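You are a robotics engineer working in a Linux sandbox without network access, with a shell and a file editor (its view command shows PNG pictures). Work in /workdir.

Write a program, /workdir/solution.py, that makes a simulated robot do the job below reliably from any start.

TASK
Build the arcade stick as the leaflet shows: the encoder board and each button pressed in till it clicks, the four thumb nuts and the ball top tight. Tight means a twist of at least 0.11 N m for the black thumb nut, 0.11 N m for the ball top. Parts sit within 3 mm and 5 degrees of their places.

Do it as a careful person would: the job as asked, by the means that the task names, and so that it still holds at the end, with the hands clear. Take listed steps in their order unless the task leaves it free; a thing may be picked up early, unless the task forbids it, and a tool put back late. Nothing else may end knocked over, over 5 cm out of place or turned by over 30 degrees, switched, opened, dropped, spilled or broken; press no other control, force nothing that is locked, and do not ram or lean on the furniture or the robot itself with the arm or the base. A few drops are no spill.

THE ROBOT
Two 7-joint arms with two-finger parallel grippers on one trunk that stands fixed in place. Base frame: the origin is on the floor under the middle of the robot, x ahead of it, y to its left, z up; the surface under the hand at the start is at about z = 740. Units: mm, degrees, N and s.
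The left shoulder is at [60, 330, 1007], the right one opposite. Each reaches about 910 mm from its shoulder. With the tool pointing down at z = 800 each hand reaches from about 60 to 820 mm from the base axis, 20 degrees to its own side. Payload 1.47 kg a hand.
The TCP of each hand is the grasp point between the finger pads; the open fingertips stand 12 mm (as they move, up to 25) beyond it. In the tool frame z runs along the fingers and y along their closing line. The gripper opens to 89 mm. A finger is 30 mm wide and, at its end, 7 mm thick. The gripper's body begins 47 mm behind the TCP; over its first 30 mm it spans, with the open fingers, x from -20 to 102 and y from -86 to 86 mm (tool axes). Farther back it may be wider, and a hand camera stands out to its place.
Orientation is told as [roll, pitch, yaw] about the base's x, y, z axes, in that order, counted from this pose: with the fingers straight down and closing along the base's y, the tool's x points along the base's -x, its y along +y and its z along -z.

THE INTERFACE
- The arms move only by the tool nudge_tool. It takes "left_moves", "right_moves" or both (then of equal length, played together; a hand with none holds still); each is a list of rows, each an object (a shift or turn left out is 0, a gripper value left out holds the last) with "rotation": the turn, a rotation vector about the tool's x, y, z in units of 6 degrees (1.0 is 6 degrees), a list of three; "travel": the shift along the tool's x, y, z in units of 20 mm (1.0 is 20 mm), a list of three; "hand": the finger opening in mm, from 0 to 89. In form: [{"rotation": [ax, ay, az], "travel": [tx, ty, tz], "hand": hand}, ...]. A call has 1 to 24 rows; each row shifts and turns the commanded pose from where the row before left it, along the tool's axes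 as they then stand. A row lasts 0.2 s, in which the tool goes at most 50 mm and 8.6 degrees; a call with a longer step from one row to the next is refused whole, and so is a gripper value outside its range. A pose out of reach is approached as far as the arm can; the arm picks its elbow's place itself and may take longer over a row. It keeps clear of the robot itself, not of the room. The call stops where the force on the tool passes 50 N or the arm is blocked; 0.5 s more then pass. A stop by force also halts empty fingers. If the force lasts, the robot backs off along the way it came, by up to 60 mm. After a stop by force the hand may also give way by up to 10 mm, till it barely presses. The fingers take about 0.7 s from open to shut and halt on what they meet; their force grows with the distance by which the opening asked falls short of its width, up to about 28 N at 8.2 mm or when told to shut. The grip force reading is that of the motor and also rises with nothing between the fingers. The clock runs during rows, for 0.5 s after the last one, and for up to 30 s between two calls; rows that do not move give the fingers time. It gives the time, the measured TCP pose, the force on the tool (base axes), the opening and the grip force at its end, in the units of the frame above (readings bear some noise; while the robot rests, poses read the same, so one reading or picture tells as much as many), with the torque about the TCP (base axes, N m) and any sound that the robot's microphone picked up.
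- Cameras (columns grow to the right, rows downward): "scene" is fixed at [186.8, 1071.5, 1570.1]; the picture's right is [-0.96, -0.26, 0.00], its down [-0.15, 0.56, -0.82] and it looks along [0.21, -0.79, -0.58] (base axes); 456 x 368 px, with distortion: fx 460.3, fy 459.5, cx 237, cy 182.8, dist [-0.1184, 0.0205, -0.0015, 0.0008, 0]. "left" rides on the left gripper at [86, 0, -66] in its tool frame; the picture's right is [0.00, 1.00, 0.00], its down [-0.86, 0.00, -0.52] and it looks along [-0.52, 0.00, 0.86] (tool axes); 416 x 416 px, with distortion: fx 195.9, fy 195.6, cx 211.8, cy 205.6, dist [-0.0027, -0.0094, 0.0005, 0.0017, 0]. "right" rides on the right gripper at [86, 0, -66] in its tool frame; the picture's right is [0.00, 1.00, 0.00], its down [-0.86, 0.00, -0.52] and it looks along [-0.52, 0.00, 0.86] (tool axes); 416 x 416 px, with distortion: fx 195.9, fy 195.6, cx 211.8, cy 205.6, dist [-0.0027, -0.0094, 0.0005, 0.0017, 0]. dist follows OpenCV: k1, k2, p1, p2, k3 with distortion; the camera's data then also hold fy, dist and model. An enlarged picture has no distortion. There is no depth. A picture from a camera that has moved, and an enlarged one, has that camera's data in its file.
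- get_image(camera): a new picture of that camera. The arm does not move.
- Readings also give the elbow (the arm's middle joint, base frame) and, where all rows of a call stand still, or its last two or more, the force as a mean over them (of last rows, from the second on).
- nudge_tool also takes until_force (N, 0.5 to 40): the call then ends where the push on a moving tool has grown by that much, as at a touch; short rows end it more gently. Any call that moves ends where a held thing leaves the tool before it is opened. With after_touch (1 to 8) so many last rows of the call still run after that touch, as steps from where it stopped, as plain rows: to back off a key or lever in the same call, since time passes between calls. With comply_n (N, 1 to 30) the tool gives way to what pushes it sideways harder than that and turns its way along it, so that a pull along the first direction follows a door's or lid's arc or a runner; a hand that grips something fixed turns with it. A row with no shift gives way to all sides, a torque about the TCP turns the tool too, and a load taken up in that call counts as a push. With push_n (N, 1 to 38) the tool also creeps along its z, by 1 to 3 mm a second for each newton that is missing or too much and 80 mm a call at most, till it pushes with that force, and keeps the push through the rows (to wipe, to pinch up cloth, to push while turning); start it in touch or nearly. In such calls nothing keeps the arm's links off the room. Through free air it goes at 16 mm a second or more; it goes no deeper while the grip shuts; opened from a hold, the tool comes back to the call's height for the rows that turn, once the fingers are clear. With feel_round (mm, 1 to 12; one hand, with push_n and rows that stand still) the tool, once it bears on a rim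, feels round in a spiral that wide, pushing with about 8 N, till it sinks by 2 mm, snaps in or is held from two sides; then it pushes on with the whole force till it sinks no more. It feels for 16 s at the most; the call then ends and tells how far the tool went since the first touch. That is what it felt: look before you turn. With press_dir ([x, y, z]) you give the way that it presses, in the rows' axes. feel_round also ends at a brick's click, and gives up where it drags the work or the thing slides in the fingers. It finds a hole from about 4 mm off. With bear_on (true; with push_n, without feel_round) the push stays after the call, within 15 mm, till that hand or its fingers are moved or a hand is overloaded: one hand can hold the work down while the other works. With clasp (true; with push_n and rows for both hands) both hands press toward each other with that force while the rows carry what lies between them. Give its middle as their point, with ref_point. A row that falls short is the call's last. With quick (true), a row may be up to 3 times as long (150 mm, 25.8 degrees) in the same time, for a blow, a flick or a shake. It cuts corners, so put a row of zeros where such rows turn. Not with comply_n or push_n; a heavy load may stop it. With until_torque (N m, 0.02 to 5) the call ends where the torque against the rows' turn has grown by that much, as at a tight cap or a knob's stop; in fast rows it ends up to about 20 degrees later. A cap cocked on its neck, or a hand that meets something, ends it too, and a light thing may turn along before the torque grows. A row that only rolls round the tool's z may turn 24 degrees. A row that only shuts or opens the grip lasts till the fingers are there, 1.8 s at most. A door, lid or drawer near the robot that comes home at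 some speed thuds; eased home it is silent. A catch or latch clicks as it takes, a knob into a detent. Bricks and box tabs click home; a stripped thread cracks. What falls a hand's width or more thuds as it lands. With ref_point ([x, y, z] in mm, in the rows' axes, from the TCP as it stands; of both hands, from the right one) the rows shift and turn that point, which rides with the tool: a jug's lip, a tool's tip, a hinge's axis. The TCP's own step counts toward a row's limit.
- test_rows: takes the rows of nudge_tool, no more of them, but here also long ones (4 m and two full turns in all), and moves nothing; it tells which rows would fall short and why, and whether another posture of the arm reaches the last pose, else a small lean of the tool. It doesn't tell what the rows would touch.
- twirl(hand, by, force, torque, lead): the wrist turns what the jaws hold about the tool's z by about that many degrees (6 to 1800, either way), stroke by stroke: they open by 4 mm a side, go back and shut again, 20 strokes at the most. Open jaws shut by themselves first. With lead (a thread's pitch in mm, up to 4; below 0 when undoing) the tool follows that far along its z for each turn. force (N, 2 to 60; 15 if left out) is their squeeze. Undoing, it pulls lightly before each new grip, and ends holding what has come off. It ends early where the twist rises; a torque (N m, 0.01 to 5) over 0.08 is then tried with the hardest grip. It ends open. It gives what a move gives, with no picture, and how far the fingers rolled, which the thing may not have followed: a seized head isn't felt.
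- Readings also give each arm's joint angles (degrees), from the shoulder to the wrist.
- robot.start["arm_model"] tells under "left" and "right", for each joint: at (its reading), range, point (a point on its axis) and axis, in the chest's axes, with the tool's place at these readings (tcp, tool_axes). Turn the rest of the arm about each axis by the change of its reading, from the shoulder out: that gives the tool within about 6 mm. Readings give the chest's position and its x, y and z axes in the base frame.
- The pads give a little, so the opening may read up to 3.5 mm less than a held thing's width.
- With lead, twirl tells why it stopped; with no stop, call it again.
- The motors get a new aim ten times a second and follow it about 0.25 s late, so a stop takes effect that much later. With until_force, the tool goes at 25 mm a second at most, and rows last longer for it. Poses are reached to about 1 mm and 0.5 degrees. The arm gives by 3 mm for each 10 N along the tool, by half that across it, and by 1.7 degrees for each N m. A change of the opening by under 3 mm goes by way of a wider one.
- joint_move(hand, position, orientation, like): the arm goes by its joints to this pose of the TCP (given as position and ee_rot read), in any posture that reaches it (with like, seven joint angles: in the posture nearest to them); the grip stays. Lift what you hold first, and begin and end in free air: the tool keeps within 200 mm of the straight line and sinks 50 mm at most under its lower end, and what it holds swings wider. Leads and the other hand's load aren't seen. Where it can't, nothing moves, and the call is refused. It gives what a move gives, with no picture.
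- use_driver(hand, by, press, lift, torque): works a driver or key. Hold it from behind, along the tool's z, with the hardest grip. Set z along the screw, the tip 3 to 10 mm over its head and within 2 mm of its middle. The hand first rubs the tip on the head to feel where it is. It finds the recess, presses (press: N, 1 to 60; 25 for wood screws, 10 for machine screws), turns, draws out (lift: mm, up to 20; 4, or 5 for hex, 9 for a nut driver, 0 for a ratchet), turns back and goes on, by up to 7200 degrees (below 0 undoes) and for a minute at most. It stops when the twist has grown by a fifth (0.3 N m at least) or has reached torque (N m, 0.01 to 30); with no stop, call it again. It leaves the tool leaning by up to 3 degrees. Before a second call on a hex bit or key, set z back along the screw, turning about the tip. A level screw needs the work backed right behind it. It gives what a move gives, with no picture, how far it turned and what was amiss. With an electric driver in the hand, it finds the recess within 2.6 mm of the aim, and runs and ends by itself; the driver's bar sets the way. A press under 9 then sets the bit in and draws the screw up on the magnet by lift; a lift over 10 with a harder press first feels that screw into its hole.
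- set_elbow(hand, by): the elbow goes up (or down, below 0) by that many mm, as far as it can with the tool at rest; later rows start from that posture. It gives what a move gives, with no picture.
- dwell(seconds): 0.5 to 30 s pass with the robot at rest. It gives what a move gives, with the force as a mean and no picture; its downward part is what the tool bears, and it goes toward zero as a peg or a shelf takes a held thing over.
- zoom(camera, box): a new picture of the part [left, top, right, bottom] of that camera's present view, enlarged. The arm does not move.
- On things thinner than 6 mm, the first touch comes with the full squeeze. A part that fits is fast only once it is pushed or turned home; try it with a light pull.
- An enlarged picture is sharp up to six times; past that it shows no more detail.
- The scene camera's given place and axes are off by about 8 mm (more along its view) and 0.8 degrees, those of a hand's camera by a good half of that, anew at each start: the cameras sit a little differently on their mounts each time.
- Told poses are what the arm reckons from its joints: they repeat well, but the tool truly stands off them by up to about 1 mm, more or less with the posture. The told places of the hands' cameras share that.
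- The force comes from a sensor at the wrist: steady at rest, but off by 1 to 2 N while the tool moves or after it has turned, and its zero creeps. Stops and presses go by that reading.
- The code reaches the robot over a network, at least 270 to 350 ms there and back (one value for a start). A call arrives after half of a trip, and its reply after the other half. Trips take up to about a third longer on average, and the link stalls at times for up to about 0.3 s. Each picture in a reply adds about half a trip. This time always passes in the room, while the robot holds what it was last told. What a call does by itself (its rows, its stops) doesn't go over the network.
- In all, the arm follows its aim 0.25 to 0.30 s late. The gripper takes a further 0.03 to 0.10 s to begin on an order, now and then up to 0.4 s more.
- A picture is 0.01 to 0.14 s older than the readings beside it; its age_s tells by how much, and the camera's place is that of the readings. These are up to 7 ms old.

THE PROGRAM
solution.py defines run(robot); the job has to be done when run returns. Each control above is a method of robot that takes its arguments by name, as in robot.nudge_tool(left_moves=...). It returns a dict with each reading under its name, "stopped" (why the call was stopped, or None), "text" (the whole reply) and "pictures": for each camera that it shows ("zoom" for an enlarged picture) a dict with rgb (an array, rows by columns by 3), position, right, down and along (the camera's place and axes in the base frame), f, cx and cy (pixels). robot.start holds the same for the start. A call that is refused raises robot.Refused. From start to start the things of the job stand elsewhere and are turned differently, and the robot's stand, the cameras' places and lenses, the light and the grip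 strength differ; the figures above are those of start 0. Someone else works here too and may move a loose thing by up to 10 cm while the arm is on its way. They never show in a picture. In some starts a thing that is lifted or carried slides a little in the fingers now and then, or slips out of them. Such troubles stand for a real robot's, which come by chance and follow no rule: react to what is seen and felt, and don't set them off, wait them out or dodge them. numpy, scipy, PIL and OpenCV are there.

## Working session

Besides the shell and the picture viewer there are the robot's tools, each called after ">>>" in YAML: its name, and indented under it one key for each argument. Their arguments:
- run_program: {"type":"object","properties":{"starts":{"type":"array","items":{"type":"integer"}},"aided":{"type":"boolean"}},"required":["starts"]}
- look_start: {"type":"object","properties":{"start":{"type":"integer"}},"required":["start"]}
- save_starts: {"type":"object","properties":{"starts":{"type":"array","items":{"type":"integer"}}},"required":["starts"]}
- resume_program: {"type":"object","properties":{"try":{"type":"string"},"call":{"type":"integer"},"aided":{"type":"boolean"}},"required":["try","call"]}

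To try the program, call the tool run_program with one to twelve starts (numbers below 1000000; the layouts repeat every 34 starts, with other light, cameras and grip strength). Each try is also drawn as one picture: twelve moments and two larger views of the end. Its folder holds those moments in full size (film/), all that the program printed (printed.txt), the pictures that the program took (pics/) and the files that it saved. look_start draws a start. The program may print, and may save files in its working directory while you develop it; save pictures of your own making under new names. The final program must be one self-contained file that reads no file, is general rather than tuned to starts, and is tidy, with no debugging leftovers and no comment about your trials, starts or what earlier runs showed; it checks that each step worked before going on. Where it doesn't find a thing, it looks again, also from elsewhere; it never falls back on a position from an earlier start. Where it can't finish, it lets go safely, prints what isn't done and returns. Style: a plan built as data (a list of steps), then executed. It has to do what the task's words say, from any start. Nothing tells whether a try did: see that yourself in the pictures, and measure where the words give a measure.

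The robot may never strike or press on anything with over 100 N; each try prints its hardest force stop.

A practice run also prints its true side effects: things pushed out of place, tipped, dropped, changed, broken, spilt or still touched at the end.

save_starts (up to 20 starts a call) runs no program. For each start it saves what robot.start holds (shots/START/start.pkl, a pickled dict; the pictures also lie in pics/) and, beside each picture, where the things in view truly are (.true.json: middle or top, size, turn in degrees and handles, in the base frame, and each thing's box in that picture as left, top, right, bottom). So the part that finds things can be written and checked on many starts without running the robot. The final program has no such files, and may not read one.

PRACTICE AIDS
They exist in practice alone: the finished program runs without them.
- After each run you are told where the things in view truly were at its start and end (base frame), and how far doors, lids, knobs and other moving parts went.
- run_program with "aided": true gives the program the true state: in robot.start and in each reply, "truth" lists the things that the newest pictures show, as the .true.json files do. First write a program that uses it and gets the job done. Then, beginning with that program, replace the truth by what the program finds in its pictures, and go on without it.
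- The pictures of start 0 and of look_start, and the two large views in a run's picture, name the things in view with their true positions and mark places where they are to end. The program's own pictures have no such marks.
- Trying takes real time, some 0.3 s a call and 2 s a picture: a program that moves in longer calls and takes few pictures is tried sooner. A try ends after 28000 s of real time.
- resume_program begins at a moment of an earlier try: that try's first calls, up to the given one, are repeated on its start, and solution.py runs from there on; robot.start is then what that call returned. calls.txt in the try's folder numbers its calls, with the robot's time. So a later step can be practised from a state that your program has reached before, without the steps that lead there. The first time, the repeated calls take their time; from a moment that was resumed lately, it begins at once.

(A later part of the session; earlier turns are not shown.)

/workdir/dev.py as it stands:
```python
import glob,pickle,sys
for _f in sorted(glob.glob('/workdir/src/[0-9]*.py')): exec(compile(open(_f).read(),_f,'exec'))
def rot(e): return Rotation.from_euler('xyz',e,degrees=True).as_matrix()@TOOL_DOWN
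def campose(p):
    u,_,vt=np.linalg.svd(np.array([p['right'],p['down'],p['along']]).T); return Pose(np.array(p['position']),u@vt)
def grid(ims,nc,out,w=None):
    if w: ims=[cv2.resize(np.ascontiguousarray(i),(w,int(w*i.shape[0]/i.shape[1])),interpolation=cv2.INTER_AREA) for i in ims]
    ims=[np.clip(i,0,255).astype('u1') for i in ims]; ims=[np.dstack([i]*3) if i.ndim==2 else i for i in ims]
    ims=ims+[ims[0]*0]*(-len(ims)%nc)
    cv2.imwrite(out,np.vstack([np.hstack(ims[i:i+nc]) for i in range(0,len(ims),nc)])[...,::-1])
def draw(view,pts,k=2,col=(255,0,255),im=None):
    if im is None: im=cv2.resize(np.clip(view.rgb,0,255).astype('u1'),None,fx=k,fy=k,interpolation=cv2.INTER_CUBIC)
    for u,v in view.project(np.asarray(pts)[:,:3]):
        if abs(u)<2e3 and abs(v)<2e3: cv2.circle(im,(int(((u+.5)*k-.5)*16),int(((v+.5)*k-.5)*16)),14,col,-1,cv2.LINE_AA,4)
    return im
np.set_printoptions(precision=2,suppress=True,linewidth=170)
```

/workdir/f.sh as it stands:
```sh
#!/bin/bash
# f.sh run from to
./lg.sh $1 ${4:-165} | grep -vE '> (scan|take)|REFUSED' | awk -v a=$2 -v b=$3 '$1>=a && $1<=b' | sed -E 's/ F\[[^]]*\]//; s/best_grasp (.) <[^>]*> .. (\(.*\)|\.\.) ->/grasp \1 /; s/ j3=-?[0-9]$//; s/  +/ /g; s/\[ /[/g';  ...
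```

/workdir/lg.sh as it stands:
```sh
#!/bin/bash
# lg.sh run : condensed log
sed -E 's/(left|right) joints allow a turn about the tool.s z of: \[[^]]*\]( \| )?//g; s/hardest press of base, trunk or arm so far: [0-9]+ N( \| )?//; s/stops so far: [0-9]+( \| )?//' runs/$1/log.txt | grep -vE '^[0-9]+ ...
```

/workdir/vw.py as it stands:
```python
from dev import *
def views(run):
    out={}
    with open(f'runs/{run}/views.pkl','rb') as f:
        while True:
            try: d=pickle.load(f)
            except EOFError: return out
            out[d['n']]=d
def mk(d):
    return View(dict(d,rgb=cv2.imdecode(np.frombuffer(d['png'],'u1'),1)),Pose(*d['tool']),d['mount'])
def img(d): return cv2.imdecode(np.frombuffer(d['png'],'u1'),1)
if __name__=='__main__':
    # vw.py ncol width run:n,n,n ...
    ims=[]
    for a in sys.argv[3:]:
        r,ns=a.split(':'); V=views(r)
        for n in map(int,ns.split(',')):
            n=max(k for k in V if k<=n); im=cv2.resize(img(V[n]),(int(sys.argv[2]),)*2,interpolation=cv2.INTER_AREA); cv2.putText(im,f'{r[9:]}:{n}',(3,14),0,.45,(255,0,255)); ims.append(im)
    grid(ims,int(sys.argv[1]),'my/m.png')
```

```bash
cd /workdir; for s in 3 32 33 28 13 8 16 22 7 11 21 24; do echo "== $s"; ./lg.sh 024_start$s 130 | grep -E '!!|CRASH|Error|ELBOW' | sed -E 's/fit the //; s/ at \([-0-9, ]*\)//' | head -16; done
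```

```text
== 3
178 384s !! thumb nut: the thumb nut is no longer where it was seen
190 407s !! thumb nut: the thumb nut is no longer where it was seen
202 429s !! thumb nut: the thumb nut is no longer where it was seen
214 451s !! thumb nut: the thumb nut is no longer where it was seen
226 473s !! thumb nut: the thumb nut is no longer where it was seen
238 495s !! thumb nut: the thumb nut is no longer where it was seen
250 516s !! thumb nut: the thumb nut is no longer where it was seen
262 537s !! thumb nut: the thumb nut is no longer where it was seen
265 544s !! not done: thumb nut; fit the thumb nut at (73, -118); fit the thumb nut at (-73, -118); fit the 
== 32
145 303s !! lever unit: the lever unit does not go in
244 500s !! thumb nut: the thumb nut is no longer where it was seen
256 530s !! thumb nut: the thumb nut is no longer where it was seen
268 563s !! thumb nut: the thumb nut is no longer where it was seen
280 592s !! thumb nut: the thumb nut is no longer where it was seen
292 620s !! thumb nut: the thumb nut is no longer where it was seen
306 658s !! thumb nut: the thumb nut is no longer where it was seen
318 685s !! thumb nut: the thumb nut is no longer where it was seen
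332 725s !! thumb nut: the thumb nut is no longer where it was seen
335 733s !! not done: thumb nut; fit the thumb nut at (73, -118); fit the thumb nut at (-73, -118); fit the 
== 33
458 1385s !! blue large button: the large button is no longer where it was seen
546 1569s !! blue large button: the left arm finds no clear way
615 1744s !! blue large button: the left arm finds no clear way
630 1772s !! blue large button: the left arm finds no clear way
651 1808s !! blue large button: the left arm finds no clear way
1152 2895s !! the arcade stick is built
== 28
65 165s !! encoder board: the fingers met something beside the encoder board
82 199s !! encoder board: the encoder board has slipped out of the fingers
214 457s !! thumb nut: the thumb nut has slipped out of the fingers
335 886s !! thumb nut: the thumb nut has slipped out of the fingers
840 2040s !! shaft sleeve: the shaft sleeve has slipped out of the fingers
1191 2708s !! shaft sleeve: the fingers did not close on the shaft sleeve
1304 2920s !! shaft sleeve: the way to the shaft sleeve is blocked
1520 3312s !! shaft sleeve: the fingers did not close on the shaft sleeve
1763 3756s !! shaft sleeve: the shaft sleeve is no longer where it was seen
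2051 4305s !! shaft sleeve: no shaft sleeve is to be found
2193 4573s !! shaft sleeve: the way to the shaft sleeve is blocked
2317 4806s !! shaft sleeve: the fingers did not close on the shaft sleeve
2320 4812s !! not done: shaft sleeve; fit the dust washer at (-4, 78); fit the ball top at (-4, 78)
== 13
274 669s !! thumb nut: the thumb nut is no longer where it was seen
286 692s !! thumb nut: the thumb nut is no longer where it was seen
298 715s !! thumb nut: the thumb nut is no longer where it was seen
310 739s !! thumb nut: the thumb nut is no longer where it was seen
322 762s !! thumb nut: the thumb nut is no longer where it was seen
334 786s !! thumb nut: the thumb nut is no longer where it was seen
346 810s !! thumb nut: the thumb nut is no longer where it was seen
358 834s !! thumb nut: the thumb nut is no longer where it was seen
361 841s !! not done: thumb nut; fit the thumb nut at (-73, -118); fit the thumb nut at (73, 118); fit the b
== 8
209 439s !! thumb nut: the thumb nut is no longer where it was seen
295 689s !! thumb nut: the thumb nut is no longer where it was seen
307 713s !! thumb nut: the thumb nut is no longer where it was seen
319 736s !! thumb nut: the thumb nut is no longer where it was seen
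331 760s !! thumb nut: the thumb nut is no longer where it was seen
343 783s !! thumb nut: the thumb nut is no longer where it was seen
355 807s !! thumb nut: the thumb nut is no longer where it was seen
367 830s !! thumb nut: the thumb nut is no longer where it was seen
379 853s !! thumb nut: the thumb nut is no longer where it was seen
382 860s !! not done: thumb nut; fit the thumb nut at (-73, -118); fit the thumb nut at (73, 118); fit the b
== 16
845 2223s !! the arcade stick is built
== 22
231 590s !! thumb nut: the thumb nut is no longer where it was seen
243 615s !! thumb nut: the thumb nut is no longer where it was seen
255 639s !! thumb nut: the thumb nut is no longer where it was seen
267 664s !! thumb nut: the thumb nut is no longer where it was seen
279 688s !! thumb nut: the thumb nut is no longer where it was seen
291 714s !! thumb nut: the thumb nut is no longer where it was seen
303 738s !! thumb nut: the thumb nut is no longer where it was seen
315 763s !! thumb nut: the thumb nut is no longer where it was seen
318 770s !! not done: thumb nut; fit the thumb nut at (-73, -118); fit the thumb nut at (73, 118); fit the b
== 7
889 2285s !! the arcade stick is built
== 11
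366 1025s !! thumb nut: the thumb nut has slipped out of the fingers
572 1380s !! thumb nut: the thumb nut is no longer where it was seen
754 1692s    ELBOW nudge_tool [np.float64(319.05857663416134), np.float64(74.95857663416135)]
772 1737s !! thumb nut: the thumb nut is no longer where it was seen
1087 2285s !! thumb nut: the thumb nut is no longer where it was seen
1222 2534s !! thumb nut: the thumb nut is no longer where it was seen
1407 2862s !! thumb nut: the thumb nut is no longer where it was seen
1628 3268s !! thumb nut: the thumb nut is out of reach
1775 3538s !! thumb nut: the thumb nut is no longer where it was seen
1778 3544s !! not done: thumb nut; fit the blue large button at (-39, 14); fit the blue large button at (0, 1
== 21
96 226s !! lever unit: the lever unit has slipped out of the fingers
231 524s !! lever unit: no lever unit is to be found
371 830s !! lever unit: the fingers did not close on the lever unit
513 1147s !! lever unit: no lever unit is to be found
646 1458s !! lever unit: no lever unit is to be found
777 1750s !! lever unit: no lever unit is to be found
916 2058s !! lever unit: no lever unit is to be found
1055 2358s !! lever unit: no lever unit is to be found
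1057 2366s !! not done: lever unit; fit the button panel at (0, 0); fit the thumb nut at (-73, 118); fit the t
== 24
709 1777s !! green large button: the fingers did not close on the large button
982 2397s !! the arcade stick is built
```

```bash
cd /workdir && export OMP_NUM_THREADS=1 OPENBLAS_NUM_THREADS=1; ./f.sh 024_start3 170 178; ./f.sh 024_start32 236 244; ./f.sh 024_start13 266 274; ./f.sh 024_start8 286 295; ./f.sh 024_start22 222 231; python3 vw.py 5 300 024_start3:178 024_start32:244 024_start13:274 024_start8:295 024_start22:231; grep -h -B3 still runs/024_*/log.txt | grep -E 'best_grasp|still' | awk '/best_grasp/{k=$6} /still/{print k,$NF}' | sort | awk '{a[$1]=a[$1]" "$2} END{for(k in a) print k,a[k]}' | sed 's/0\././g'
```

```text
170 368s > move_case [483. 54.2 806. ]y0.2t0
170 368s ===== fit the thumb nut at (-73, 118) cpu 55
174 375s inspect L <black thumb [556.6 212.8 758. ] t0 0.75> -> <gray thumb [556.2 213.7 758. ] t0 0.69> TRUE[nut [0.2 0.7 0. ] t0] 
174 375s best_grasp L <gray thumb [556.2 213.7 758. ] t0 1.00> -> G([556.2 213.7 780.2]y90.0t0 c0.3 gap4.1 o27) 
177 384s feel L [556.2 213.7 800.2]y90.0t0 -> -0.71 at [0.3 0. -0.7]
178 384s still (v178) [-1.9 2.9 0. ] 0.15
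178 384s !! fit the thumb nut at (-73, 118): the thumb nut is no longer where it was seen
178 384s > recover 

236 481s > move_case [433.6 104.7 806. ]y-0.2t0
236 481s ===== fit the thumb nut at (-73, 118) cpu 56
240 486s inspect L <black thumb [541.7 195.4 758. ] t0 0.74> -> <gray thumb [540.9 195. 758. ] t0 0.54> TRUE[nut [-0.1 0. 0. ] t0] 
240 486s best_grasp L <gray thumb [540.9 195. 758. ] t0 1.00> -> G([545.3 195. 781.8]y-0.0t10 c5.2 gap3.4 o27) 
240 486s best_grasp R <gray thumb [540.9 195. 758. ] t0 1.00> -> G([547.4 195. 785.7]y180.0t10 c10.6 gap2.9 o27) 
243 500s feel L [548.8 195. 801.5]y-0.0t10 -> -0.82 at [0.3 -0.1 -0.8]
244 500s still (v244) [2.5 -0.7 0. ] 0.07
244 500s !! fit the thumb nut at (-73, 118): the thumb nut is no longer where it was seen
244 500s > recover 

270 659s inspect R <black thumb [315.7 199.2 758.3] t0 0.72> -> <black thumb [315.3 199.6 758.3] t0 0.72> TRUE[nut [0.3 0.6 0.3] t0] 
270 659s best_grasp R <black thumb [315.3 199.6 758.3] t0 1.00> -> G([315.3 199.6 780.5]y-165.0t0 c0.4 gap3.4 o27) 
273 669s feel R [315.3 199.6 800.5]y-165.0t0 -> -0.71 at [-0.1 -0.1 -0.7]
274 669s still (v274) [0.9 -1.1 0. ] 0.12
274 669s !! fit the thumb nut at (73, -118): the thumb nut is no longer where it was seen
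274 669s > recover 

291 680s inspect R <black thumb [489. -110.6 758.1] t0 0.69> -> <gray thumb [491.3 -110.9 758.1] t0 0.62> TRUE[nut [-0.7 -1.9 0.1] t0] 
291 680s best_grasp R <gray thumb [491.3 -110.9 758.1] t0 1.00> -> G([491.3 -110.9 780.3]y-105.2t0 c0.4 gap4.1 o27) 
294 689s feel R [491.3 -110.9 800.3]y-105.2t0 -> -0.16 at [-0.2 0.2 -0.2]
295 689s still (v295) [-0.5 2.7 0. ] 0.12
295 689s !! fit the thumb nut at (73, -118): the thumb nut is no longer where it was seen
295 689s > recover 

223 574s > move_case [432.3 104.5 806.1]y0.0t0
223 574s ===== fit the thumb nut at (73, -118) cpu 57
227 579s inspect L <black thumb [548.3 188. 758.1] t0 0.75> -> <gray thumb [548.8 187.9 758.1] t0 0.63> TRUE[nut [-0.2 -0.1 0.1] t0] 
227 579s best_grasp L <gray thumb [548.8 187.9 758.1] t0 1.00> -> G([548.8 187.9 780.3]y15.1t0 c1.6 gap2.9 o27) 
230 590s feel L [548.8 187.9 800.3]y15.1t0 -> -0.56 at [-0.8 -0.2 -0.6]
231 590s still (v231) [-0.4 0.8 0. ] 0.11
231 590s !! fit the thumb nut at (73, -118): the thumb nut is no longer where it was seen
231 590s > recover 

small  .52 .53 .65 .66 .68 .69 .70 .70 .72 .72 .72
shaft  .03 .26 .26 .32 .73 .78 .79 .84 .91
ball  .44 .71 .73 .82
encoder  .60 .62 .63 .68 .70 .71 .72 .74 .74 .80 .80 .82 .84 .84 .85 .85
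large  .00 .40 .49 .52 .53 .54 .55 .56 .56 .57 .58 .58 .59 .59 .60 .60 .60 .61 .62 .62 .62 .62 .63 .63 .64 .64 .64 .65 .66 .66 .66 .67 .67 .67 .68 .68 .69 .70 .71 .72 .72 .75 .75 .76 .76 .79 .82
thumb  .00 .07 .07 .07 .07 .07 .07 .07 .08 .11 .11 .11 .11 .11 .11 .11 .11 .12 .12 .12 .12 .12 .12 .12 .12 .12 .12 .12 .12 .12 .12 .13 .13 .13 .15 .15 .16 .16 .17 .20 .20 .21 .22 .23 .23 .23 .24 .32 .52 .53 .64 .66 .67 .67 .69 .69 .69 .70 .70 .71 .71 .71 .72 .72 .72 .73 .73 .73 .74 .74 .74 .74 .74 .75 .75 .75 .76 .76 .77 .78 .79
dust  .37 .50 .58 .85
lever  .39 .49 .56 .64 .64 .65 .65 .65 .65 .66 .69 .69 .72 .81
```

View /workdir/my/m.png

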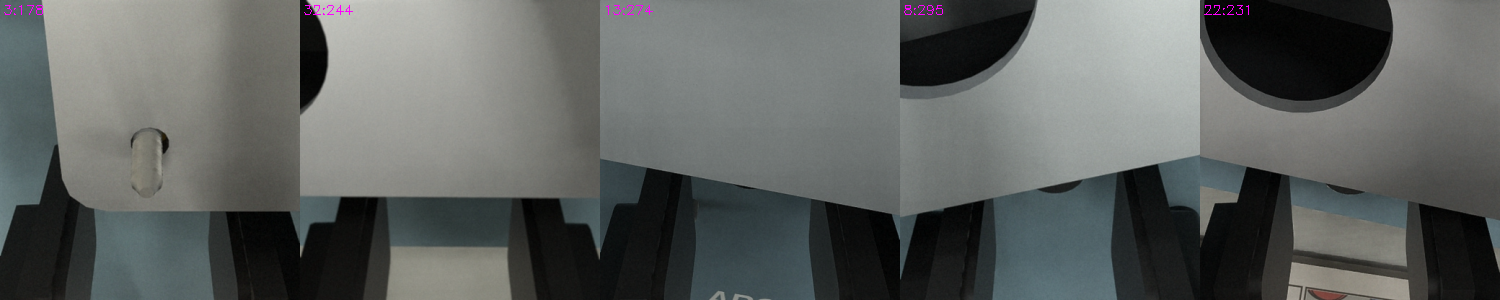

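```bash
cd /workdir && export OMP_NUM_THREADS=1 OPENBLAS_NUM_THREADS=1; ./f.sh 024_start21 76 112 230; ./f.sh 024_start21 355 375; python3 vw.py 4 380 024_start21:91,101,103,105,107,362,364,367
```

```text
82 199s inspect L <gray encoder [433.2 62.5 766.6] t0 1.00> -> <black encoder [432.7 63.2 766.7] t0 0.51> TRUE[board [-0.3 0.2 -0.3] t0] 
84 202s > move_case [433.1 104.6 805.9]y-0.0t0
84 202s ===== fit the lever unit at (-4, 78) cpu 56
88 207s inspect L < lever [523.7 -122.8 796.9] t0 0.76> -> <white lever [524. -121.3 796.9] t0 0.63> TRUE[unit [0. 0.7 -0.1] t0] 
88 207s best_grasp L <white lever [524. -121.3 796.9] t0 1.00> -> G([524. -121.3 807.6]y99.3t0 c0.1 gap25.7 o63) 
90 212s feel L [524. -121.3 837.6]y99.3t0 -> -0.88 at [0.4 -0.2 -0.9]
91 212s still (v91) [0.2 -0.3 0. ] 0.66
93 216s feel L [524. -121.3 807.6]y99.3t0 -> 0.62 at [-0.7 0.5 0.6]
95 220s > carry L [429.4 183.5 844.6]y89.8t0
96 226s nudge_tool stopped in row 24 (left hand): the held thing left the tool; the commanded pose is now the measured one 
96 226s !! fit the lever unit at (-4, 78): the lever unit has slipped out of the fingers
96 226s > recover 
105 243s inspect L < lever [573.5 115.4 785.9] t0 0.52> -> None 
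111 252s inspect L < lever [427.8 175.6 785.9] t0 0.35> -> None 

358 800s inspect L < lever [495. 223.1 796.9] t0 0.38> -> None 
364 815s inspect L < lever [508.1 221. 796.9] t0 0.34> -> <white lever [492.4 208.6 800.9] t0 0.36> 
364 815s best_grasp L <white lever [492.4 208.6 800.9] t0 1.00> -> G([492.4 197.6 811.6]y89.7t0 c5.6 gap5.1 o63) 
364 815s best_grasp R <white lever [492.4 208.6 800.9] t0 1.00> -> G([492.4 197.6 811.6]y-90.3t0 c5.5 gap5.1 o63) 
367 823s feel L [492.4 197.6 841.6]y89.7t0 -> -0.48 at [-0.2 -0.3 -0.5]
368 823s still (v368) [0. 3.2 0. ] 0.39
370 828s feel L [492.4 197.6 811.6]y89.7t0 -> 1.22 at [0.5 0. 1.2]
371 830s !! fit the lever unit at (-4, 78): the fingers did not close on the lever unit
371 830s > recover 
```

View /workdir/my/m.png

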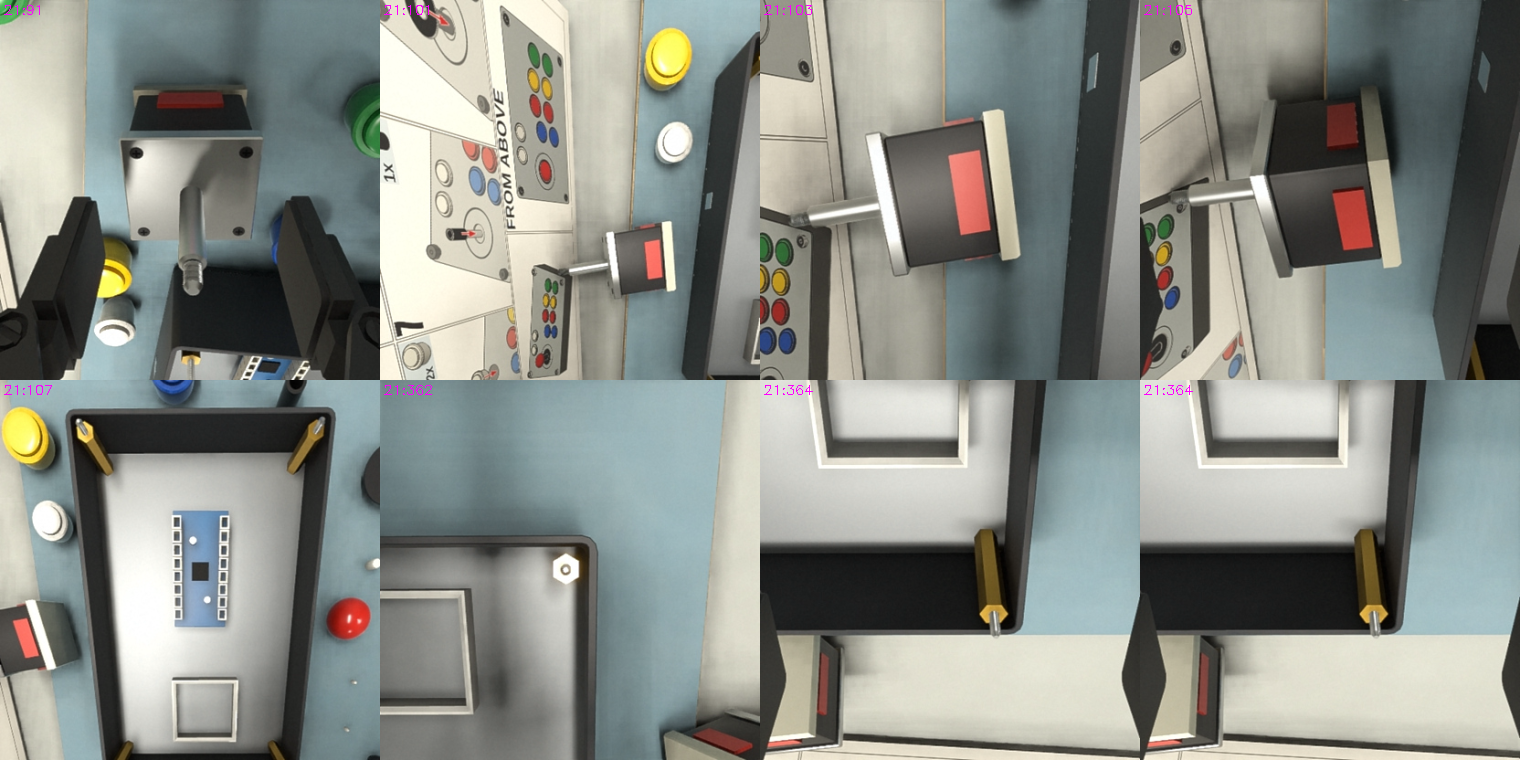

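View /workdir/runs/024_start21/film.png

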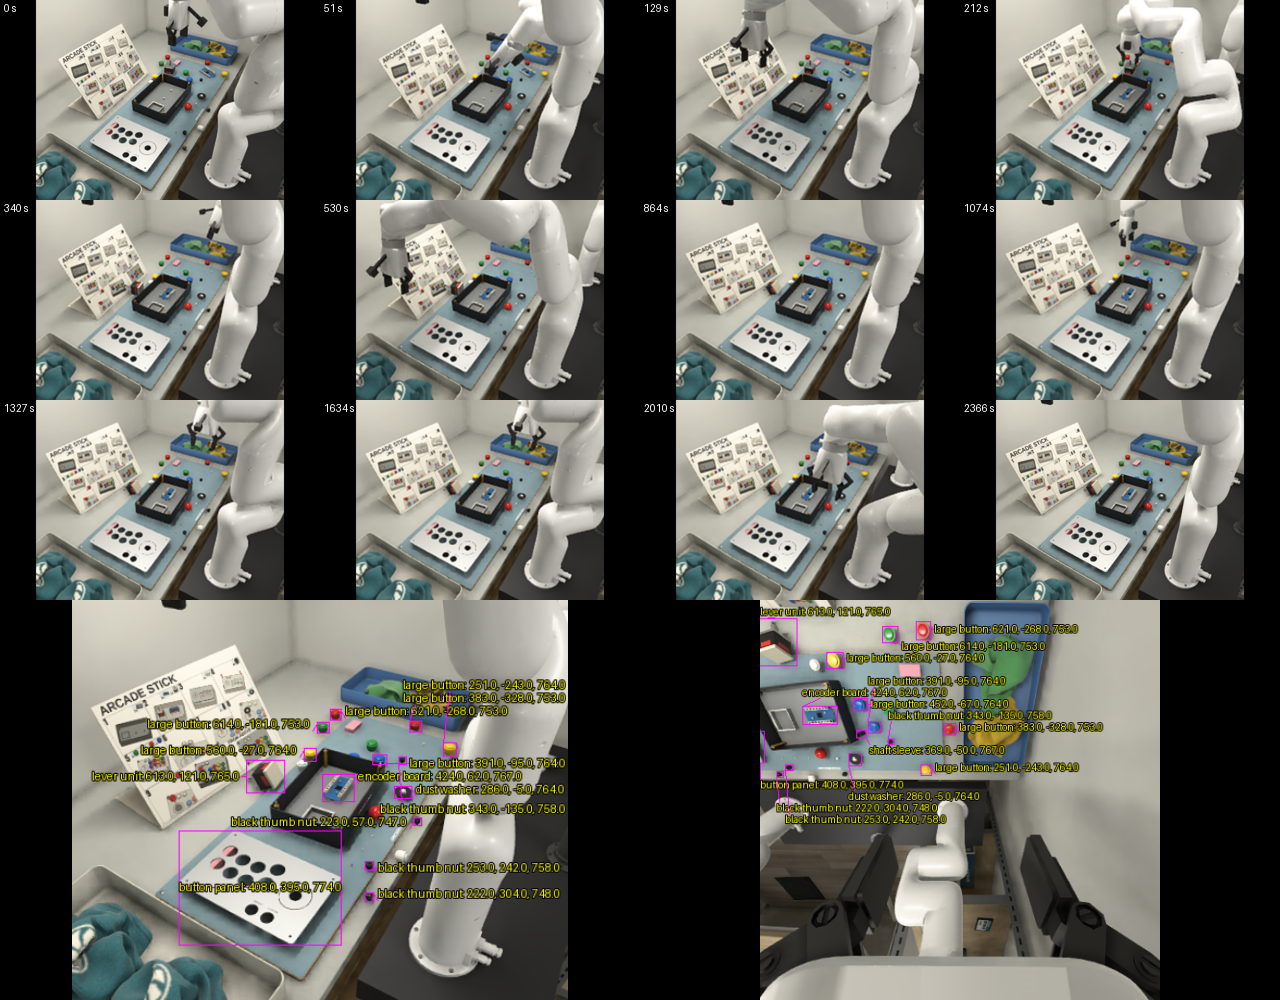

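```bash
cd /workdir && export OMP_NUM_THREADS=1 OPENBLAS_NUM_THREADS=1; ./f.sh 024_start28 56 92 200; ./f.sh 024_start28 206 224 200; ./f.sh 024_start28 330 345 200; ./f.sh 024_start28 800 870 200
```

```text
58 147s inspect R <black encoder [594.4 -302.3 749.7] t4 0.75> -> <blue encoder [594.3 -302.9 751.1] t22 0.79> TRUE[board [0.3 0.1 1.1] t21] 
58 147s best_grasp R <blue encoder [594.3 -302.9 751.1] t22 1.00> -> G([610.7 -301.1 773.6]y-140.5t29 c36.0 gap-3.3 o51) 
58 147s best_grasp L <blue encoder [594.3 -302.9 751.1] t22 1.00> -> None 
61 158s feel R [621.9 -302.3 793.6]y-140.5t29 -> 0.16 at [-1.6 0. 0.2]
62 158s still (v62) [0.1 -0.1 0. ] 0.63
65 165s feel R [610.7 -301.1 773.6]y-140.5t29 -> 2.79 at [1.5 -0.6 2.3]
65 165s !! fit the encoder board at (0, -42): the fingers met something beside the encoder board
65 165s > recover 
72 175s inspect R <blue encoder [594.3 -302.9 751.1] t22 1.00> -> <blue encoder [594.6 -303. 750.6] t22 0.61> TRUE[board [0.6 0. 0.6] t21] 
72 175s best_grasp R <blue encoder [594.6 -303. 750.6] t22 1.00> -> G([600.1 -312.8 778.5]y-140.6t29 c43.9 gap-4.1 o48) 
72 175s best_grasp L <blue encoder [594.6 -303. 750.6] t22 1.00> -> None 
75 186s feel R [611.3 -313.9 798.6]y-140.6t29 -> 0.89 at [0.3 0.5 0.9]
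76 186s still (v76) [-0.9 -0. 0. ] 0.72
78 190s feel R [600.1 -312.8 778.5]y-140.6t29 -> 0.73 at [1. -0.4 0.3]
80 194s > set_down R
80 194s > carry R [422.2 -230.6 819.8]y180.0t20
82 199s nudge_tool stopped in row 1 (right hand): the held thing left the tool; the commanded pose is now the measured one 
82 199s !! fit the encoder board at (0, -42): the encoder board has slipped out of the fingers
82 199s > recover 
91 217s inspect R < encoder [423. -231.7 762.6] t0 0.70> -> <gray encoder [423.3 -231.6 760.2] t0 0.76> TRUE[board [0.3 0.4 1.2] t0] 
91 217s best_grasp R <gray encoder [423.3 -231.6 760.2] t0 1.00> -> G([423.4 -231.7 783.4]y179.7t0 c0.0 gap10.0 o55) 

208 446s feel L [557.8 204.6 800.3]y-0.0t0 -> -0.66 at [-0.4 0.2 -0.7]
209 446s still (v209) [0.1 -0.2 0. ] 0.53
211 450s feel L [557.8 204.6 780.3]y-0.0t0 -> 0.84 at [0.3 -0.4 0.8]
213 454s > carry L [358.8 223.5 862.2]y150.2t0
214 457s nudge_tool stopped in row 13 (left hand): the held thing left the tool; the commanded pose is now the measured one 
214 457s !! fit the thumb nut at (-73, 118): the thumb nut has slipped out of the fingers
214 457s > recover 
223 470s inspect L <black thumb [544.1 271. 758.1] t0 0.77> -> <gray thumb [543.7 271.3 758.1] t0 0.76> TRUE[nut [-0.3 0.3 0.1] t0] 
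223 470s best_grasp L <gray thumb [543.7 271.3 758.1] t0 1.00> -> G([543.7 271.3 780.3]y90.1t0 c0.0 gap4.1 o27) 

330 875s still (v330) [0.1 -0.5 0. ] 0.74
332 880s feel L [287.5 -108.6 780.3]y120.0t0 -> 0.74 at [0.2 0.3 0.7]
334 883s > carry L [359. -12.8 862. ]y135.1t0
335 886s nudge_tool stopped in row 12 (left hand): the held thing left the tool; the commanded pose is now the measured one 
335 886s !! fit the thumb nut at (-73, -118): the thumb nut has slipped out of the fingers
335 886s > recover 
344 899s inspect L <black thumb [320. -64.8 758.1] t0 0.76> -> <black thumb [319.8 -64.6 758.1] t0 0.71> TRUE[nut [-0.2 0.4 0.1] t0] 
344 899s best_grasp L <black thumb [319.8 -64.6 758.1] t0 1.00> -> G([319.8 -64.6 780.3]y90.0t0 c0.1 gap4.1 o27) 

800 1955s feel L [493.6 133.8 842.4]y-179.8t0 -> 1.20 at [-0.8 -0.2 1.2]
807 1968s feel L [493.2 133.8 838.2]y-179.8t0 -> 4.25 at [0.8 -0.5 4.2]
807 1968s probe L [493.2 133.8 816.8] 15 3 -> 1.25 
808 1970s nudge_tool heard: snap 
812 1975s > move_case [431.1 105.4 806.1]y0.1t0
812 1975s ===== fit the shaft sleeve at (-4, 78) cpu 81
816 1980s inspect L <black shaft [219.5 69.5 747.1] t90 0.52> -> <black shaft [219.2 69.6 747.1] t90 0.62> TRUE[sleeve [-0.8 -0.4 0.1] t90] 
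816 1980s best_grasp L <black shaft [219.2 69.6 747.1] t90 1.00> -> G([201.4 69.2 767.7]y1.1t0 c6.1 gap2.5 o25) 
816 1980s best_grasp R <black shaft [219.2 69.6 747.1] t90 1.00> -> G([201.4 69.2 767.7]y1.1t0 c5.7 gap2.5 o25) 
819 1992s feel L [201.4 69.2 797.7]y1.1t0 -> -0.42 at [0.8 -0.3 -0.4]
820 1992s still (v820) [0.4 0.3 0. ] 0.73
822 1997s feel L [201.4 69.2 767.7]y1.1t0 -> 0.48 at [-0.5 -0. 0.5]
824 2000s > hand_over L
824 2000s > carry L [413.1 -109.5 796.1]y1.1t0
829 2015s in_fingers v829 <black shaft [413. -110.3 946.1] t90 1.00> -> <black shaft [413.2 -110.3 946.1] t92 0.71> TRUE[sleeve [0.2 0.7 0.1] t90] 
834 2028s feel R [412.9 -135.6 946.2]y-90.3t90 -> 0.47 at [0.1 -0.5 -0.4]
838 2037s > hand_over R
838 2037s > carry R [413.1 -109.5 796.1]y-90.3t0
840 2040s joint_move heard: thud | stopped (right hand): the held thing left the tool; the commanded pose is now the measured one 
840 2040s !! fit the shaft sleeve at (-4, 78): the shaft sleeve has slipped out of the fingers
840 2040s > recover 
841 2041s nudge_tool heard: thud 
850 2057s inspect L <gray shaft [735.3 179.3 747.1] t90 0.48> -> None 
854 2064s inspect L <black shaft [313.5 350.8 758.1] t90 0.44> -> None 
858 2072s inspect L <gray small [732.1 60.2 752.9] t82 0.54> -> None 
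862 2082s inspect L <gray small [743.5 14.2 752.9] t82 0.52> -> <gray thumb [736.4 11.5 748. ] t90 0.33> 
866 2088s inspect L <black shaft [340.8 207.1 758.1] t90 0.41> -> None 
868 2093s inspect L <gray thumb [657.9 259.4 748. ] t90 0.50> -> None 
```

```bash
cd /workdir && export OMP_NUM_THREADS=1 OPENBLAS_NUM_THREADS=1; ./f.sh 024_start11 335 385 200;  ./f.sh 024_start11 386 1800 200 | grep -E 'inspect.*\[(2[56][0-9]|27[0-9])\.[0-9]* +-?[0-2]?[0-9]\.' | head; ./f.sh 024_start11 386 1800 200 | grep -E 'inspect.*-> <' | head -30
```

```text
336 965s inspect L <gray thumb [668.4 217.5 747.9] t90 0.53> -> None 
340 970s inspect L <black shaft [548.4 -98.4 767.5] t0 0.64> -> <black shaft [548.5 -98.7 767.5] t0 0.68> TRUE[sleeve [-0.5 0.3 0.5] t0] 
343 977s inspect R <black thumb [778.4 -98.4 747.9] t90 0.44> -> None 
348 987s inspect L <black thumb [726. 298. 747.] t180 0.42> -> None 
353 996s inspect R <gray shaft [243.7 251.6 747. ] t90 0.52> -> None 
358 1007s inspect L <black thumb [256.8 82.3 747.9] t90 0.40> -> <black thumb [252.5 84.5 747. ] t180 0.52> TRUE[nut [-0.5 0.5 0. ] t180] 
358 1007s best_grasp L <black thumb [252.5 84.5 747. ] t180 1.00> -> G([252.5 84.5 771.5]y-166.2t0 c0.1 gap6.4 o27) 
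360 1015s feel L [252.5 84.5 791.5]y-166.2t0 -> 1.09 at [0. 0.5 1.1] j3=-13
361 1015s still (v361) [0.2 0.5 0. ] 0.67
363 1019s feel L [252.5 84.5 771.5]y-166.2t0 -> 0.39 at [-0.2 -1.1 0.4] j3=-13
365 1022s > hand_over L
365 1022s > carry L [463. -159.1 796. ]y-180.0t0
366 1025s nudge_tool stopped in row 8 (left hand): the held thing left the tool; the commanded pose is now the measured one 
366 1025s !! fit the thumb nut at (73, 118): the thumb nut has slipped out of the fingers
366 1025s > recover 
374 1037s inspect L <black thumb [264.2 11.1 747. ] t0 0.52> -> <black thumb [263. 11.1 747. ] t180 0.36> TRUE[nut [-2. 1.1 -1. ] t54] 
378 1045s inspect L <gray thumb [781.3 193.8 747.9] t90 0.39> -> None 
382 1052s inspect L <gray small [759.6 12.4 753. ] t180 0.46> -> None 
384 1054s inspect L <black thumb [672.3 248.6 747. ] t0 0.35> -> None 

726 1631s inspect L <black thumb [264.4 12.3 747. ] t0 0.45> -> <black thumb [263.1 11. 747. ] t180 0.37> TRUE[nut [-1.9 1. -1. ] t54] 
768 1726s inspect L <black thumb [265.2 11. 747.9] t90 0.43> -> <black thumb [263. 10.8 747.9] t90 0.33> TRUE[nut [-2. 0.8 -0.1] t54] 
781 1751s inspect L <black thumb [263. 10.8 747.9] t90 1.00> -> None 
803 1783s inspect L <black shaft [266.5 10.9 756.5] t0 0.41> -> <black thumb [263. 11.4 747.9] t90 0.36> TRUE[nut [-2. 1.4 -0.1] t54] 
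1084 2278s inspect L <black thumb [264.2 11.6 747. ] t0 0.45> -> <black thumb [262.6 11.2 747. ] t180 0.35> TRUE[nut [-2.4 1.2 -1. ] t54] 
1095 2298s inspect L <black thumb [262.6 11.2 747. ] t180 1.00> -> <black thumb [263. 11. 747.] t180 0.32> TRUE[nut [-2. 1. -1.] t54] 
1103 2310s inspect L <black thumb [264.1 10.8 747. ] t0 0.34> -> <black thumb [263. 11. 747.] t180 0.35> TRUE[nut [-2. 1. -1.] t54] 
1354 2748s inspect L <black thumb [264.6 11.5 747. ] t0 0.41> -> <black thumb [263.8 11.2 747.9] t90 0.39> TRUE[nut [-1.2 1.2 -0.1] t54] 
1404 2856s inspect L <black thumb [264.3 11.7 747. ] t0 0.37> -> <black thumb [262.9 11.1 747. ] t180 0.37> TRUE[nut [-2.1 1.1 -1. ] t54] 
1415 2875s inspect L <black thumb [262.9 11.1 747. ] t180 1.00> -> <black thumb [262.8 11.2 747. ] t180 0.36> TRUE[nut [-2.2 1.2 -1. ] t54] 
484 1225s inspect L <gray small [366.1 392.6 763.8] t82 0.51> -> <black thumb [371. 394.3 758.9] t90 0.35> 
568 1371s inspect L <gray small [509.6 476.5 752.8] t82 0.54> -> <gray thumb [519.4 470.8 747.9] t90 0.31> 
700 1581s inspect L <black thumb [499.9 34.6 816.9] t90 0.38> -> <black thumb [502.7 33.2 799.5] t90 0.31> 
708 1591s inspect L <black thumb [499.9 -2.8 816.9] t90 0.36> -> <black shaft [489. -6.1 798.6] t90 0.30> 
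726 1631s inspect L <black thumb [264.4 12.3 747. ] t0 0.45> -> <black thumb [263.1 11. 747. ] t180 0.37> TRUE[nut [-1.9 1. -1. ] t54] 
739 1659s inspect R <black shaft [606.3 -283.6 758. ] t90 0.42> -> <gray shaft [593.9 -284.2 770. ] t90 0.36> 
768 1726s inspect L <black thumb [265.2 11. 747.9] t90 0.43> -> <black thumb [263. 10.8 747.9] t90 0.33> TRUE[nut [-2. 0.8 -0.1] t54] 
803 1783s inspect L <black shaft [266.5 10.9 756.5] t0 0.41> -> <black thumb [263. 11.4 747.9] t90 0.36> TRUE[nut [-2. 1.4 -0.1] t54] 
815 1800s inspect L <gray small [289.1 82.1 763.8] t82 0.34> -> <gray shaft [294.3 74.5 758. ] t90 0.33> 
821 1809s inspect L <black shaft [242.2 39.7 747. ] t90 0.36> -> <black thumb [239.5 66. 761.3] t90 0.32> 
837 1834s inspect L <black thumb [499.8 -3.6 816.9] t90 0.35> -> <black thumb [502.6 -5.1 802.4] t90 0.33> 
847 1850s inspect L <black shaft [400.6 178.9 825.5] t0 0.34> -> <black thumb [408.4 172.9 816. ] t0 0.72> TRUE[nut [-0.6 -0.1 0. ] t0] 
918 1995s inspect L <gray small [571.7 476.3 752.8] t82 0.46> -> <gray thumb [586.2 470.7 747.9] t90 0.31> 
1028 2174s inspect L <gray small [365.7 386. 763.8] t82 0.33> -> <black shaft [371. 386.9 758. ] t90 0.31> 
1084 2278s inspect L <black thumb [264.2 11.6 747. ] t0 0.45> -> <black thumb [262.6 11.2 747. ] t180 0.35> TRUE[nut [-2.4 1.2 -1. ] t54] 
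1095 2298s inspect L <black thumb [262.6 11.2 747. ] t180 1.00> -> <black thumb [263. 11. 747.] t180 0.32> TRUE[nut [-2. 1. -1.] t54] 
1103 2310s inspect L <black thumb [264.1 10.8 747. ] t0 0.34> -> <black thumb [263. 11. 747.] t180 0.35> TRUE[nut [-2. 1. -1.] t54] 
1218 2525s inspect L <gray small [586.8 476.6 752.8] t82 0.47> -> <gray thumb [577.1 470.9 747.9] t90 0.32> 
1354 2748s inspect L <black thumb [264.6 11.5 747. ] t0 0.41> -> <black thumb [263.8 11.2 747.9] t90 0.39> TRUE[nut [-1.2 1.2 -0.1] t54] 
1404 2856s inspect L <black thumb [264.3 11.7 747. ] t0 0.37> -> <black thumb [262.9 11.1 747. ] t180 0.37> TRUE[nut [-2.1 1.1 -1. ] t54] 
1415 2875s inspect L <black thumb [262.9 11.1 747. ] t180 1.00> -> <black thumb [262.8 11.2 747. ] t180 0.36> TRUE[nut [-2.2 1.2 -1. ] t54] 
1441 2915s inspect L <black shaft [266.2 10.7 756.5] t0 0.34> -> <black thumb [263.2 11. 747. ] t180 0.33> TRUE[nut [-1.8 1. -1. ] t54] 
1548 3121s inspect L <gray small [474. 476.1 752.8] t82 0.39> -> <gray thumb [473.8 470.9 747.9] t90 0.32> 
1614 3242s inspect L <black thumb [477.9 140. 816. ] t0 0.39> -> <gray shaft [476.4 129.4 825.5] t0 0.35> TRUE[unit [-1.6 -3.6 23.5] t0] 
1618 3248s inspect L <gray small [765.2 237.2 753. ] t0 0.34> -> <gray small [770.2 243.5 752.8] t82 0.33> 
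1628 3268s inspect L <black thumb [771.9 265.5 747.9] t90 0.34> -> <gray thumb [778.9 254. 747.9] t90 0.34> 
1640 3288s inspect L <gray thumb [764.1 218.8 747. ] t180 0.33> -> <gray shaft [766. 229.9 747. ] t90 0.37> 
1676 3350s inspect L <gray small [509.1 476.8 752.8] t82 0.46> -> <gray shaft [513.1 471.4 758. ] t90 0.31> 
1694 3377s inspect L <black shaft [498.9 37.7 825.5] t0 0.33> -> <black thumb [502.6 32.6 799.5] t90 0.33> 
1748 3475s inspect L <black shaft [400.8 -68.8 825.5] t0 0.33> -> <black thumb [408. -62.7 816. ] t0 0.72> TRUE[nut [0. 0.3 0. ] t0] 
```

```bash
cd /workdir && export OMP_NUM_THREADS=1 OPENBLAS_NUM_THREADS=1; ./lg.sh 024_start33 210 | awk '$1>=448 && $1<=720' | grep -vE '> (scan|take)|still|feel|None' | sed -E 's/ F\[[^]]*\]//; s/best_grasp (.) <[^>]*> ->/grasp \1 /; s/inspect (.) <[^>]*> ->/insp \1/; s/in_fingers (v[0-9]+) <[^>]*> ->/inf \1/; s/  +/ /g; s/\[ /[/g; s/joint_move.*way/jm/'; ./f.sh 024_start32 86 112 | sed -E 's/<[^>]*> ->/->/'; ./f.sh 024_start32 145 185 | grep -E 'in_fing|feel.*81[01]|inspect|move_case'| sed -E 's/<[^>]*> ->/->/'
```

```text
450 1372s > move_case [433.7 105.4 805.9]y0.1t0
450 1372s ===== fit the blue large button at (-39, 14) cpu 67
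454 1377s insp L <blue large [332.5 -91.7 763.9] t0 0.70> TRUE[button [0.5 0.3 -0.1] t0] 
454 1377s grasp L G([332.5 -91.7 789.1]y-135.2t0 c0.2 gap14.5 o44) 
458 1385s !! fit the blue large button at (-39, 14): the large button is no longer where it was seen
458 1385s > recover 
471 1407s insp L <blue large [414.1 -134.5 763.9] t0 0.74> TRUE[button [0.1 -0.5 -0.1] t0] 
471 1407s grasp L G([414.1 -134.5 789.1]y-163.9t0 c0.2 gap7.4 o44) 
479 1423s > carry L [393.6 118.8 861.5]y-164.8t0
483 1432s inf v483 <blue large [394.5 119.2 835.3] t1 0.85> TRUE[button [0.5 -0.8 -0.7] t1] 
493 1451s nudge_tool heard: snap 
493 1451s probe L [394.3 119.1 816.7] 15 3 -> 0.65 
496 1454s > move_case [433.3 105.5 805.9]y0.1t0
496 1454s ===== fit the blue large button at (0, 14) cpu 75
500 1460s insp L <blue large [220.7 -237.3 755.7] t82 0.45> TRUE[button [-0.3 -0.3 0.7] t82] 
537 1551s insp L <blue large [221.2 -236.5 755.7] t82 0.52> TRUE[button [0.2 0.5 0.7] t82] 
537 1551s grasp L G([206.1 -236.7 776.7]y0.5t8 c3.7 gap11.1 o44) 
538 1554s REFUSED jm there; nothing moved [210. -237. 885.] [-0. 8. 0.]
540 1558s REFUSED jm there; nothing moved [210. -237. 885.] [-0. 8. 0.]
543 1564s REFUSED jm there; nothing moved [210. -237. 885.] [-0. 8. 0.]
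545 1569s REFUSED jm there; nothing moved [210. -237. 885.] [-0. 8. 0.]
546 1569s !! fit the blue large button at (0, 14): the left arm finds no clear way
546 1569s > recover 
552 1578s insp L <blue large [220.6 -237.4 755.7] t82 0.47> TRUE[button [-0.4 -0.4 0.7] t82] 
606 1725s insp L <blue large [220.8 -237.4 755.7] t82 0.44> TRUE[button [-0.2 -0.4 0.7] t82] 
606 1725s grasp L G([205.7 -237.5 776.7]y0.2t8 c3.8 gap11.1 o44) 
607 1728s REFUSED jm there; nothing moved [210. -237. 885.] [0. 8. 0.]
609 1732s REFUSED jm there; nothing moved [210. -237. 885.] [0. 8. 0.]
612 1739s REFUSED jm there; nothing moved [210. -237. 885.] [0. 8. 0.]
614 1744s REFUSED jm there; nothing moved [210. -237. 885.] [0. 8. 0.]
615 1744s !! fit the blue large button at (0, 14): the left arm finds no clear way
615 1744s > recover 
621 1752s insp L <blue large [220.8 -237. 755.7] t82 0.51> TRUE[button [-0.2 -0. 0.7] t82] 
621 1752s grasp L G([205.7 -237.1 776.7]y0.4t8 c3.8 gap11.1 o44) 
622 1756s REFUSED jm there; nothing moved [210. -237. 885.] [0. 8. 0.]
624 1760s REFUSED jm there; nothing moved [210. -237. 885.] [0. 8. 0.]
627 1767s REFUSED jm there; nothing moved [210. -237. 885.] [0. 8. 0.]
629 1772s REFUSED jm there; nothing moved [210. -237. 885.] [0. 8. 0.]
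630 1772s !! fit the blue large button at (0, 14): the left arm finds no clear way
630 1772s > recover 
636 1780s insp L <blue large [220.6 -237.4 755.7] t82 0.46> TRUE[button [-0.4 -0.4 0.7] t82] 
642 1789s insp L <blue large [220.9 -236.4 755.7] t82 0.49> TRUE[button [-0.1 0.6 0.7] t82] 
642 1789s grasp L G([205.8 -236.5 776.7]y0.5t8 c3.7 gap11.1 o44) 
643 1793s REFUSED jm there; nothing moved [210. -236. 885.] [-0. 8. 1.]
645 1796s REFUSED jm there; nothing moved [210. -236. 885.] [-0. 8. 1.]
648 1803s REFUSED jm there; nothing moved [210. -236. 885.] [-0. 8. 1.]
650 1808s REFUSED jm there; nothing moved [210. -236. 885.] [-0. 8. 1.]
651 1808s !! fit the blue large button at (0, 14): the left arm finds no clear way
651 1808s > recover 
657 1817s insp L <blue large [220.6 -237.2 755.7] t82 0.47> TRUE[button [-0.4 -0.2 0.7] t82] 
711 1959s REFUSED jm there; nothing moved [190. -179. 886.] [-0. 13. 120.]
717 1967s insp L <blue large [220.6 -236.9 755.7] t82 0.44> TRUE[button [-0.4 0.1 0.7] t82] 
717 1967s grasp L G([205.5 -237. 776.7]y0.3t8 c3.8 gap11.1 o44) 
88 209s inspect L -> <white lever [500.3 -85. 797. ] t0 0.57> TRUE[unit [-0.7 -0. 0. ] t0] 
88 209s best_grasp L -> G([500.3 -85. 807.7]y159.9t0 c0.1 gap15.0 o63) 
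90 214s feel L [500.3 -85. 837.7]y159.9t0 -> -0.08 at [0.8 -0.2 -0.1]
91 214s still (v91) [-0.5 0.8 0. ] 0.69
93 219s feel L [500.3 -85. 807.7]y159.9t0 -> -0.28 at [-0.8 0. -0.3]
95 223s > carry L [429.4 183.7 843.9]y89.8t0
98 231s in_fingers v98 -> <white lever [429.6 182.3 831.9] t0 0.55> TRUE[unit [-0.4 -0.7 1.9] t0] 
99 233s feel L [429.4 183.7 833.9]y89.8t0 -> -0.30 at [-0.3 -0.3 -0.3]
102 240s feel L [429.4 183.7 809.9]y89.8t0 -> 6.20 at [-0.1 0.4 6.2]
105 245s feel L [428.8 184.2 809.9]y89.8t0 -> 6.20 at [0.3 -0.4 6.2]
108 249s feel L [429.5 182.7 809.9]y89.8t0 -> 6.20 at [-0.2 0.7 6.2]
111 253s feel L [430.1 184.5 809.9]y89.8t0 -> 7.30 at [-0.9 -0.5 7.3]

153 319s inspect L -> None 
159 330s inspect L -> <white lever [423.8 -85.1 797. ] t0 0.49> TRUE[unit [-0.2 0.9 0. ] t0] 
169 352s in_fingers v169 -> <white lever [429.2 183.6 833.9] t0 0.53> TRUE[unit [0.2 0.6 0.9] t0] 
180 371s inspect L -> <white lever [428.9 183.8 802. ] t0 0.56> TRUE[unit [-1.1 0.8 0. ] t0] 
182 373s > move_case [433. 105.6 806. ]y-0.2t0
```

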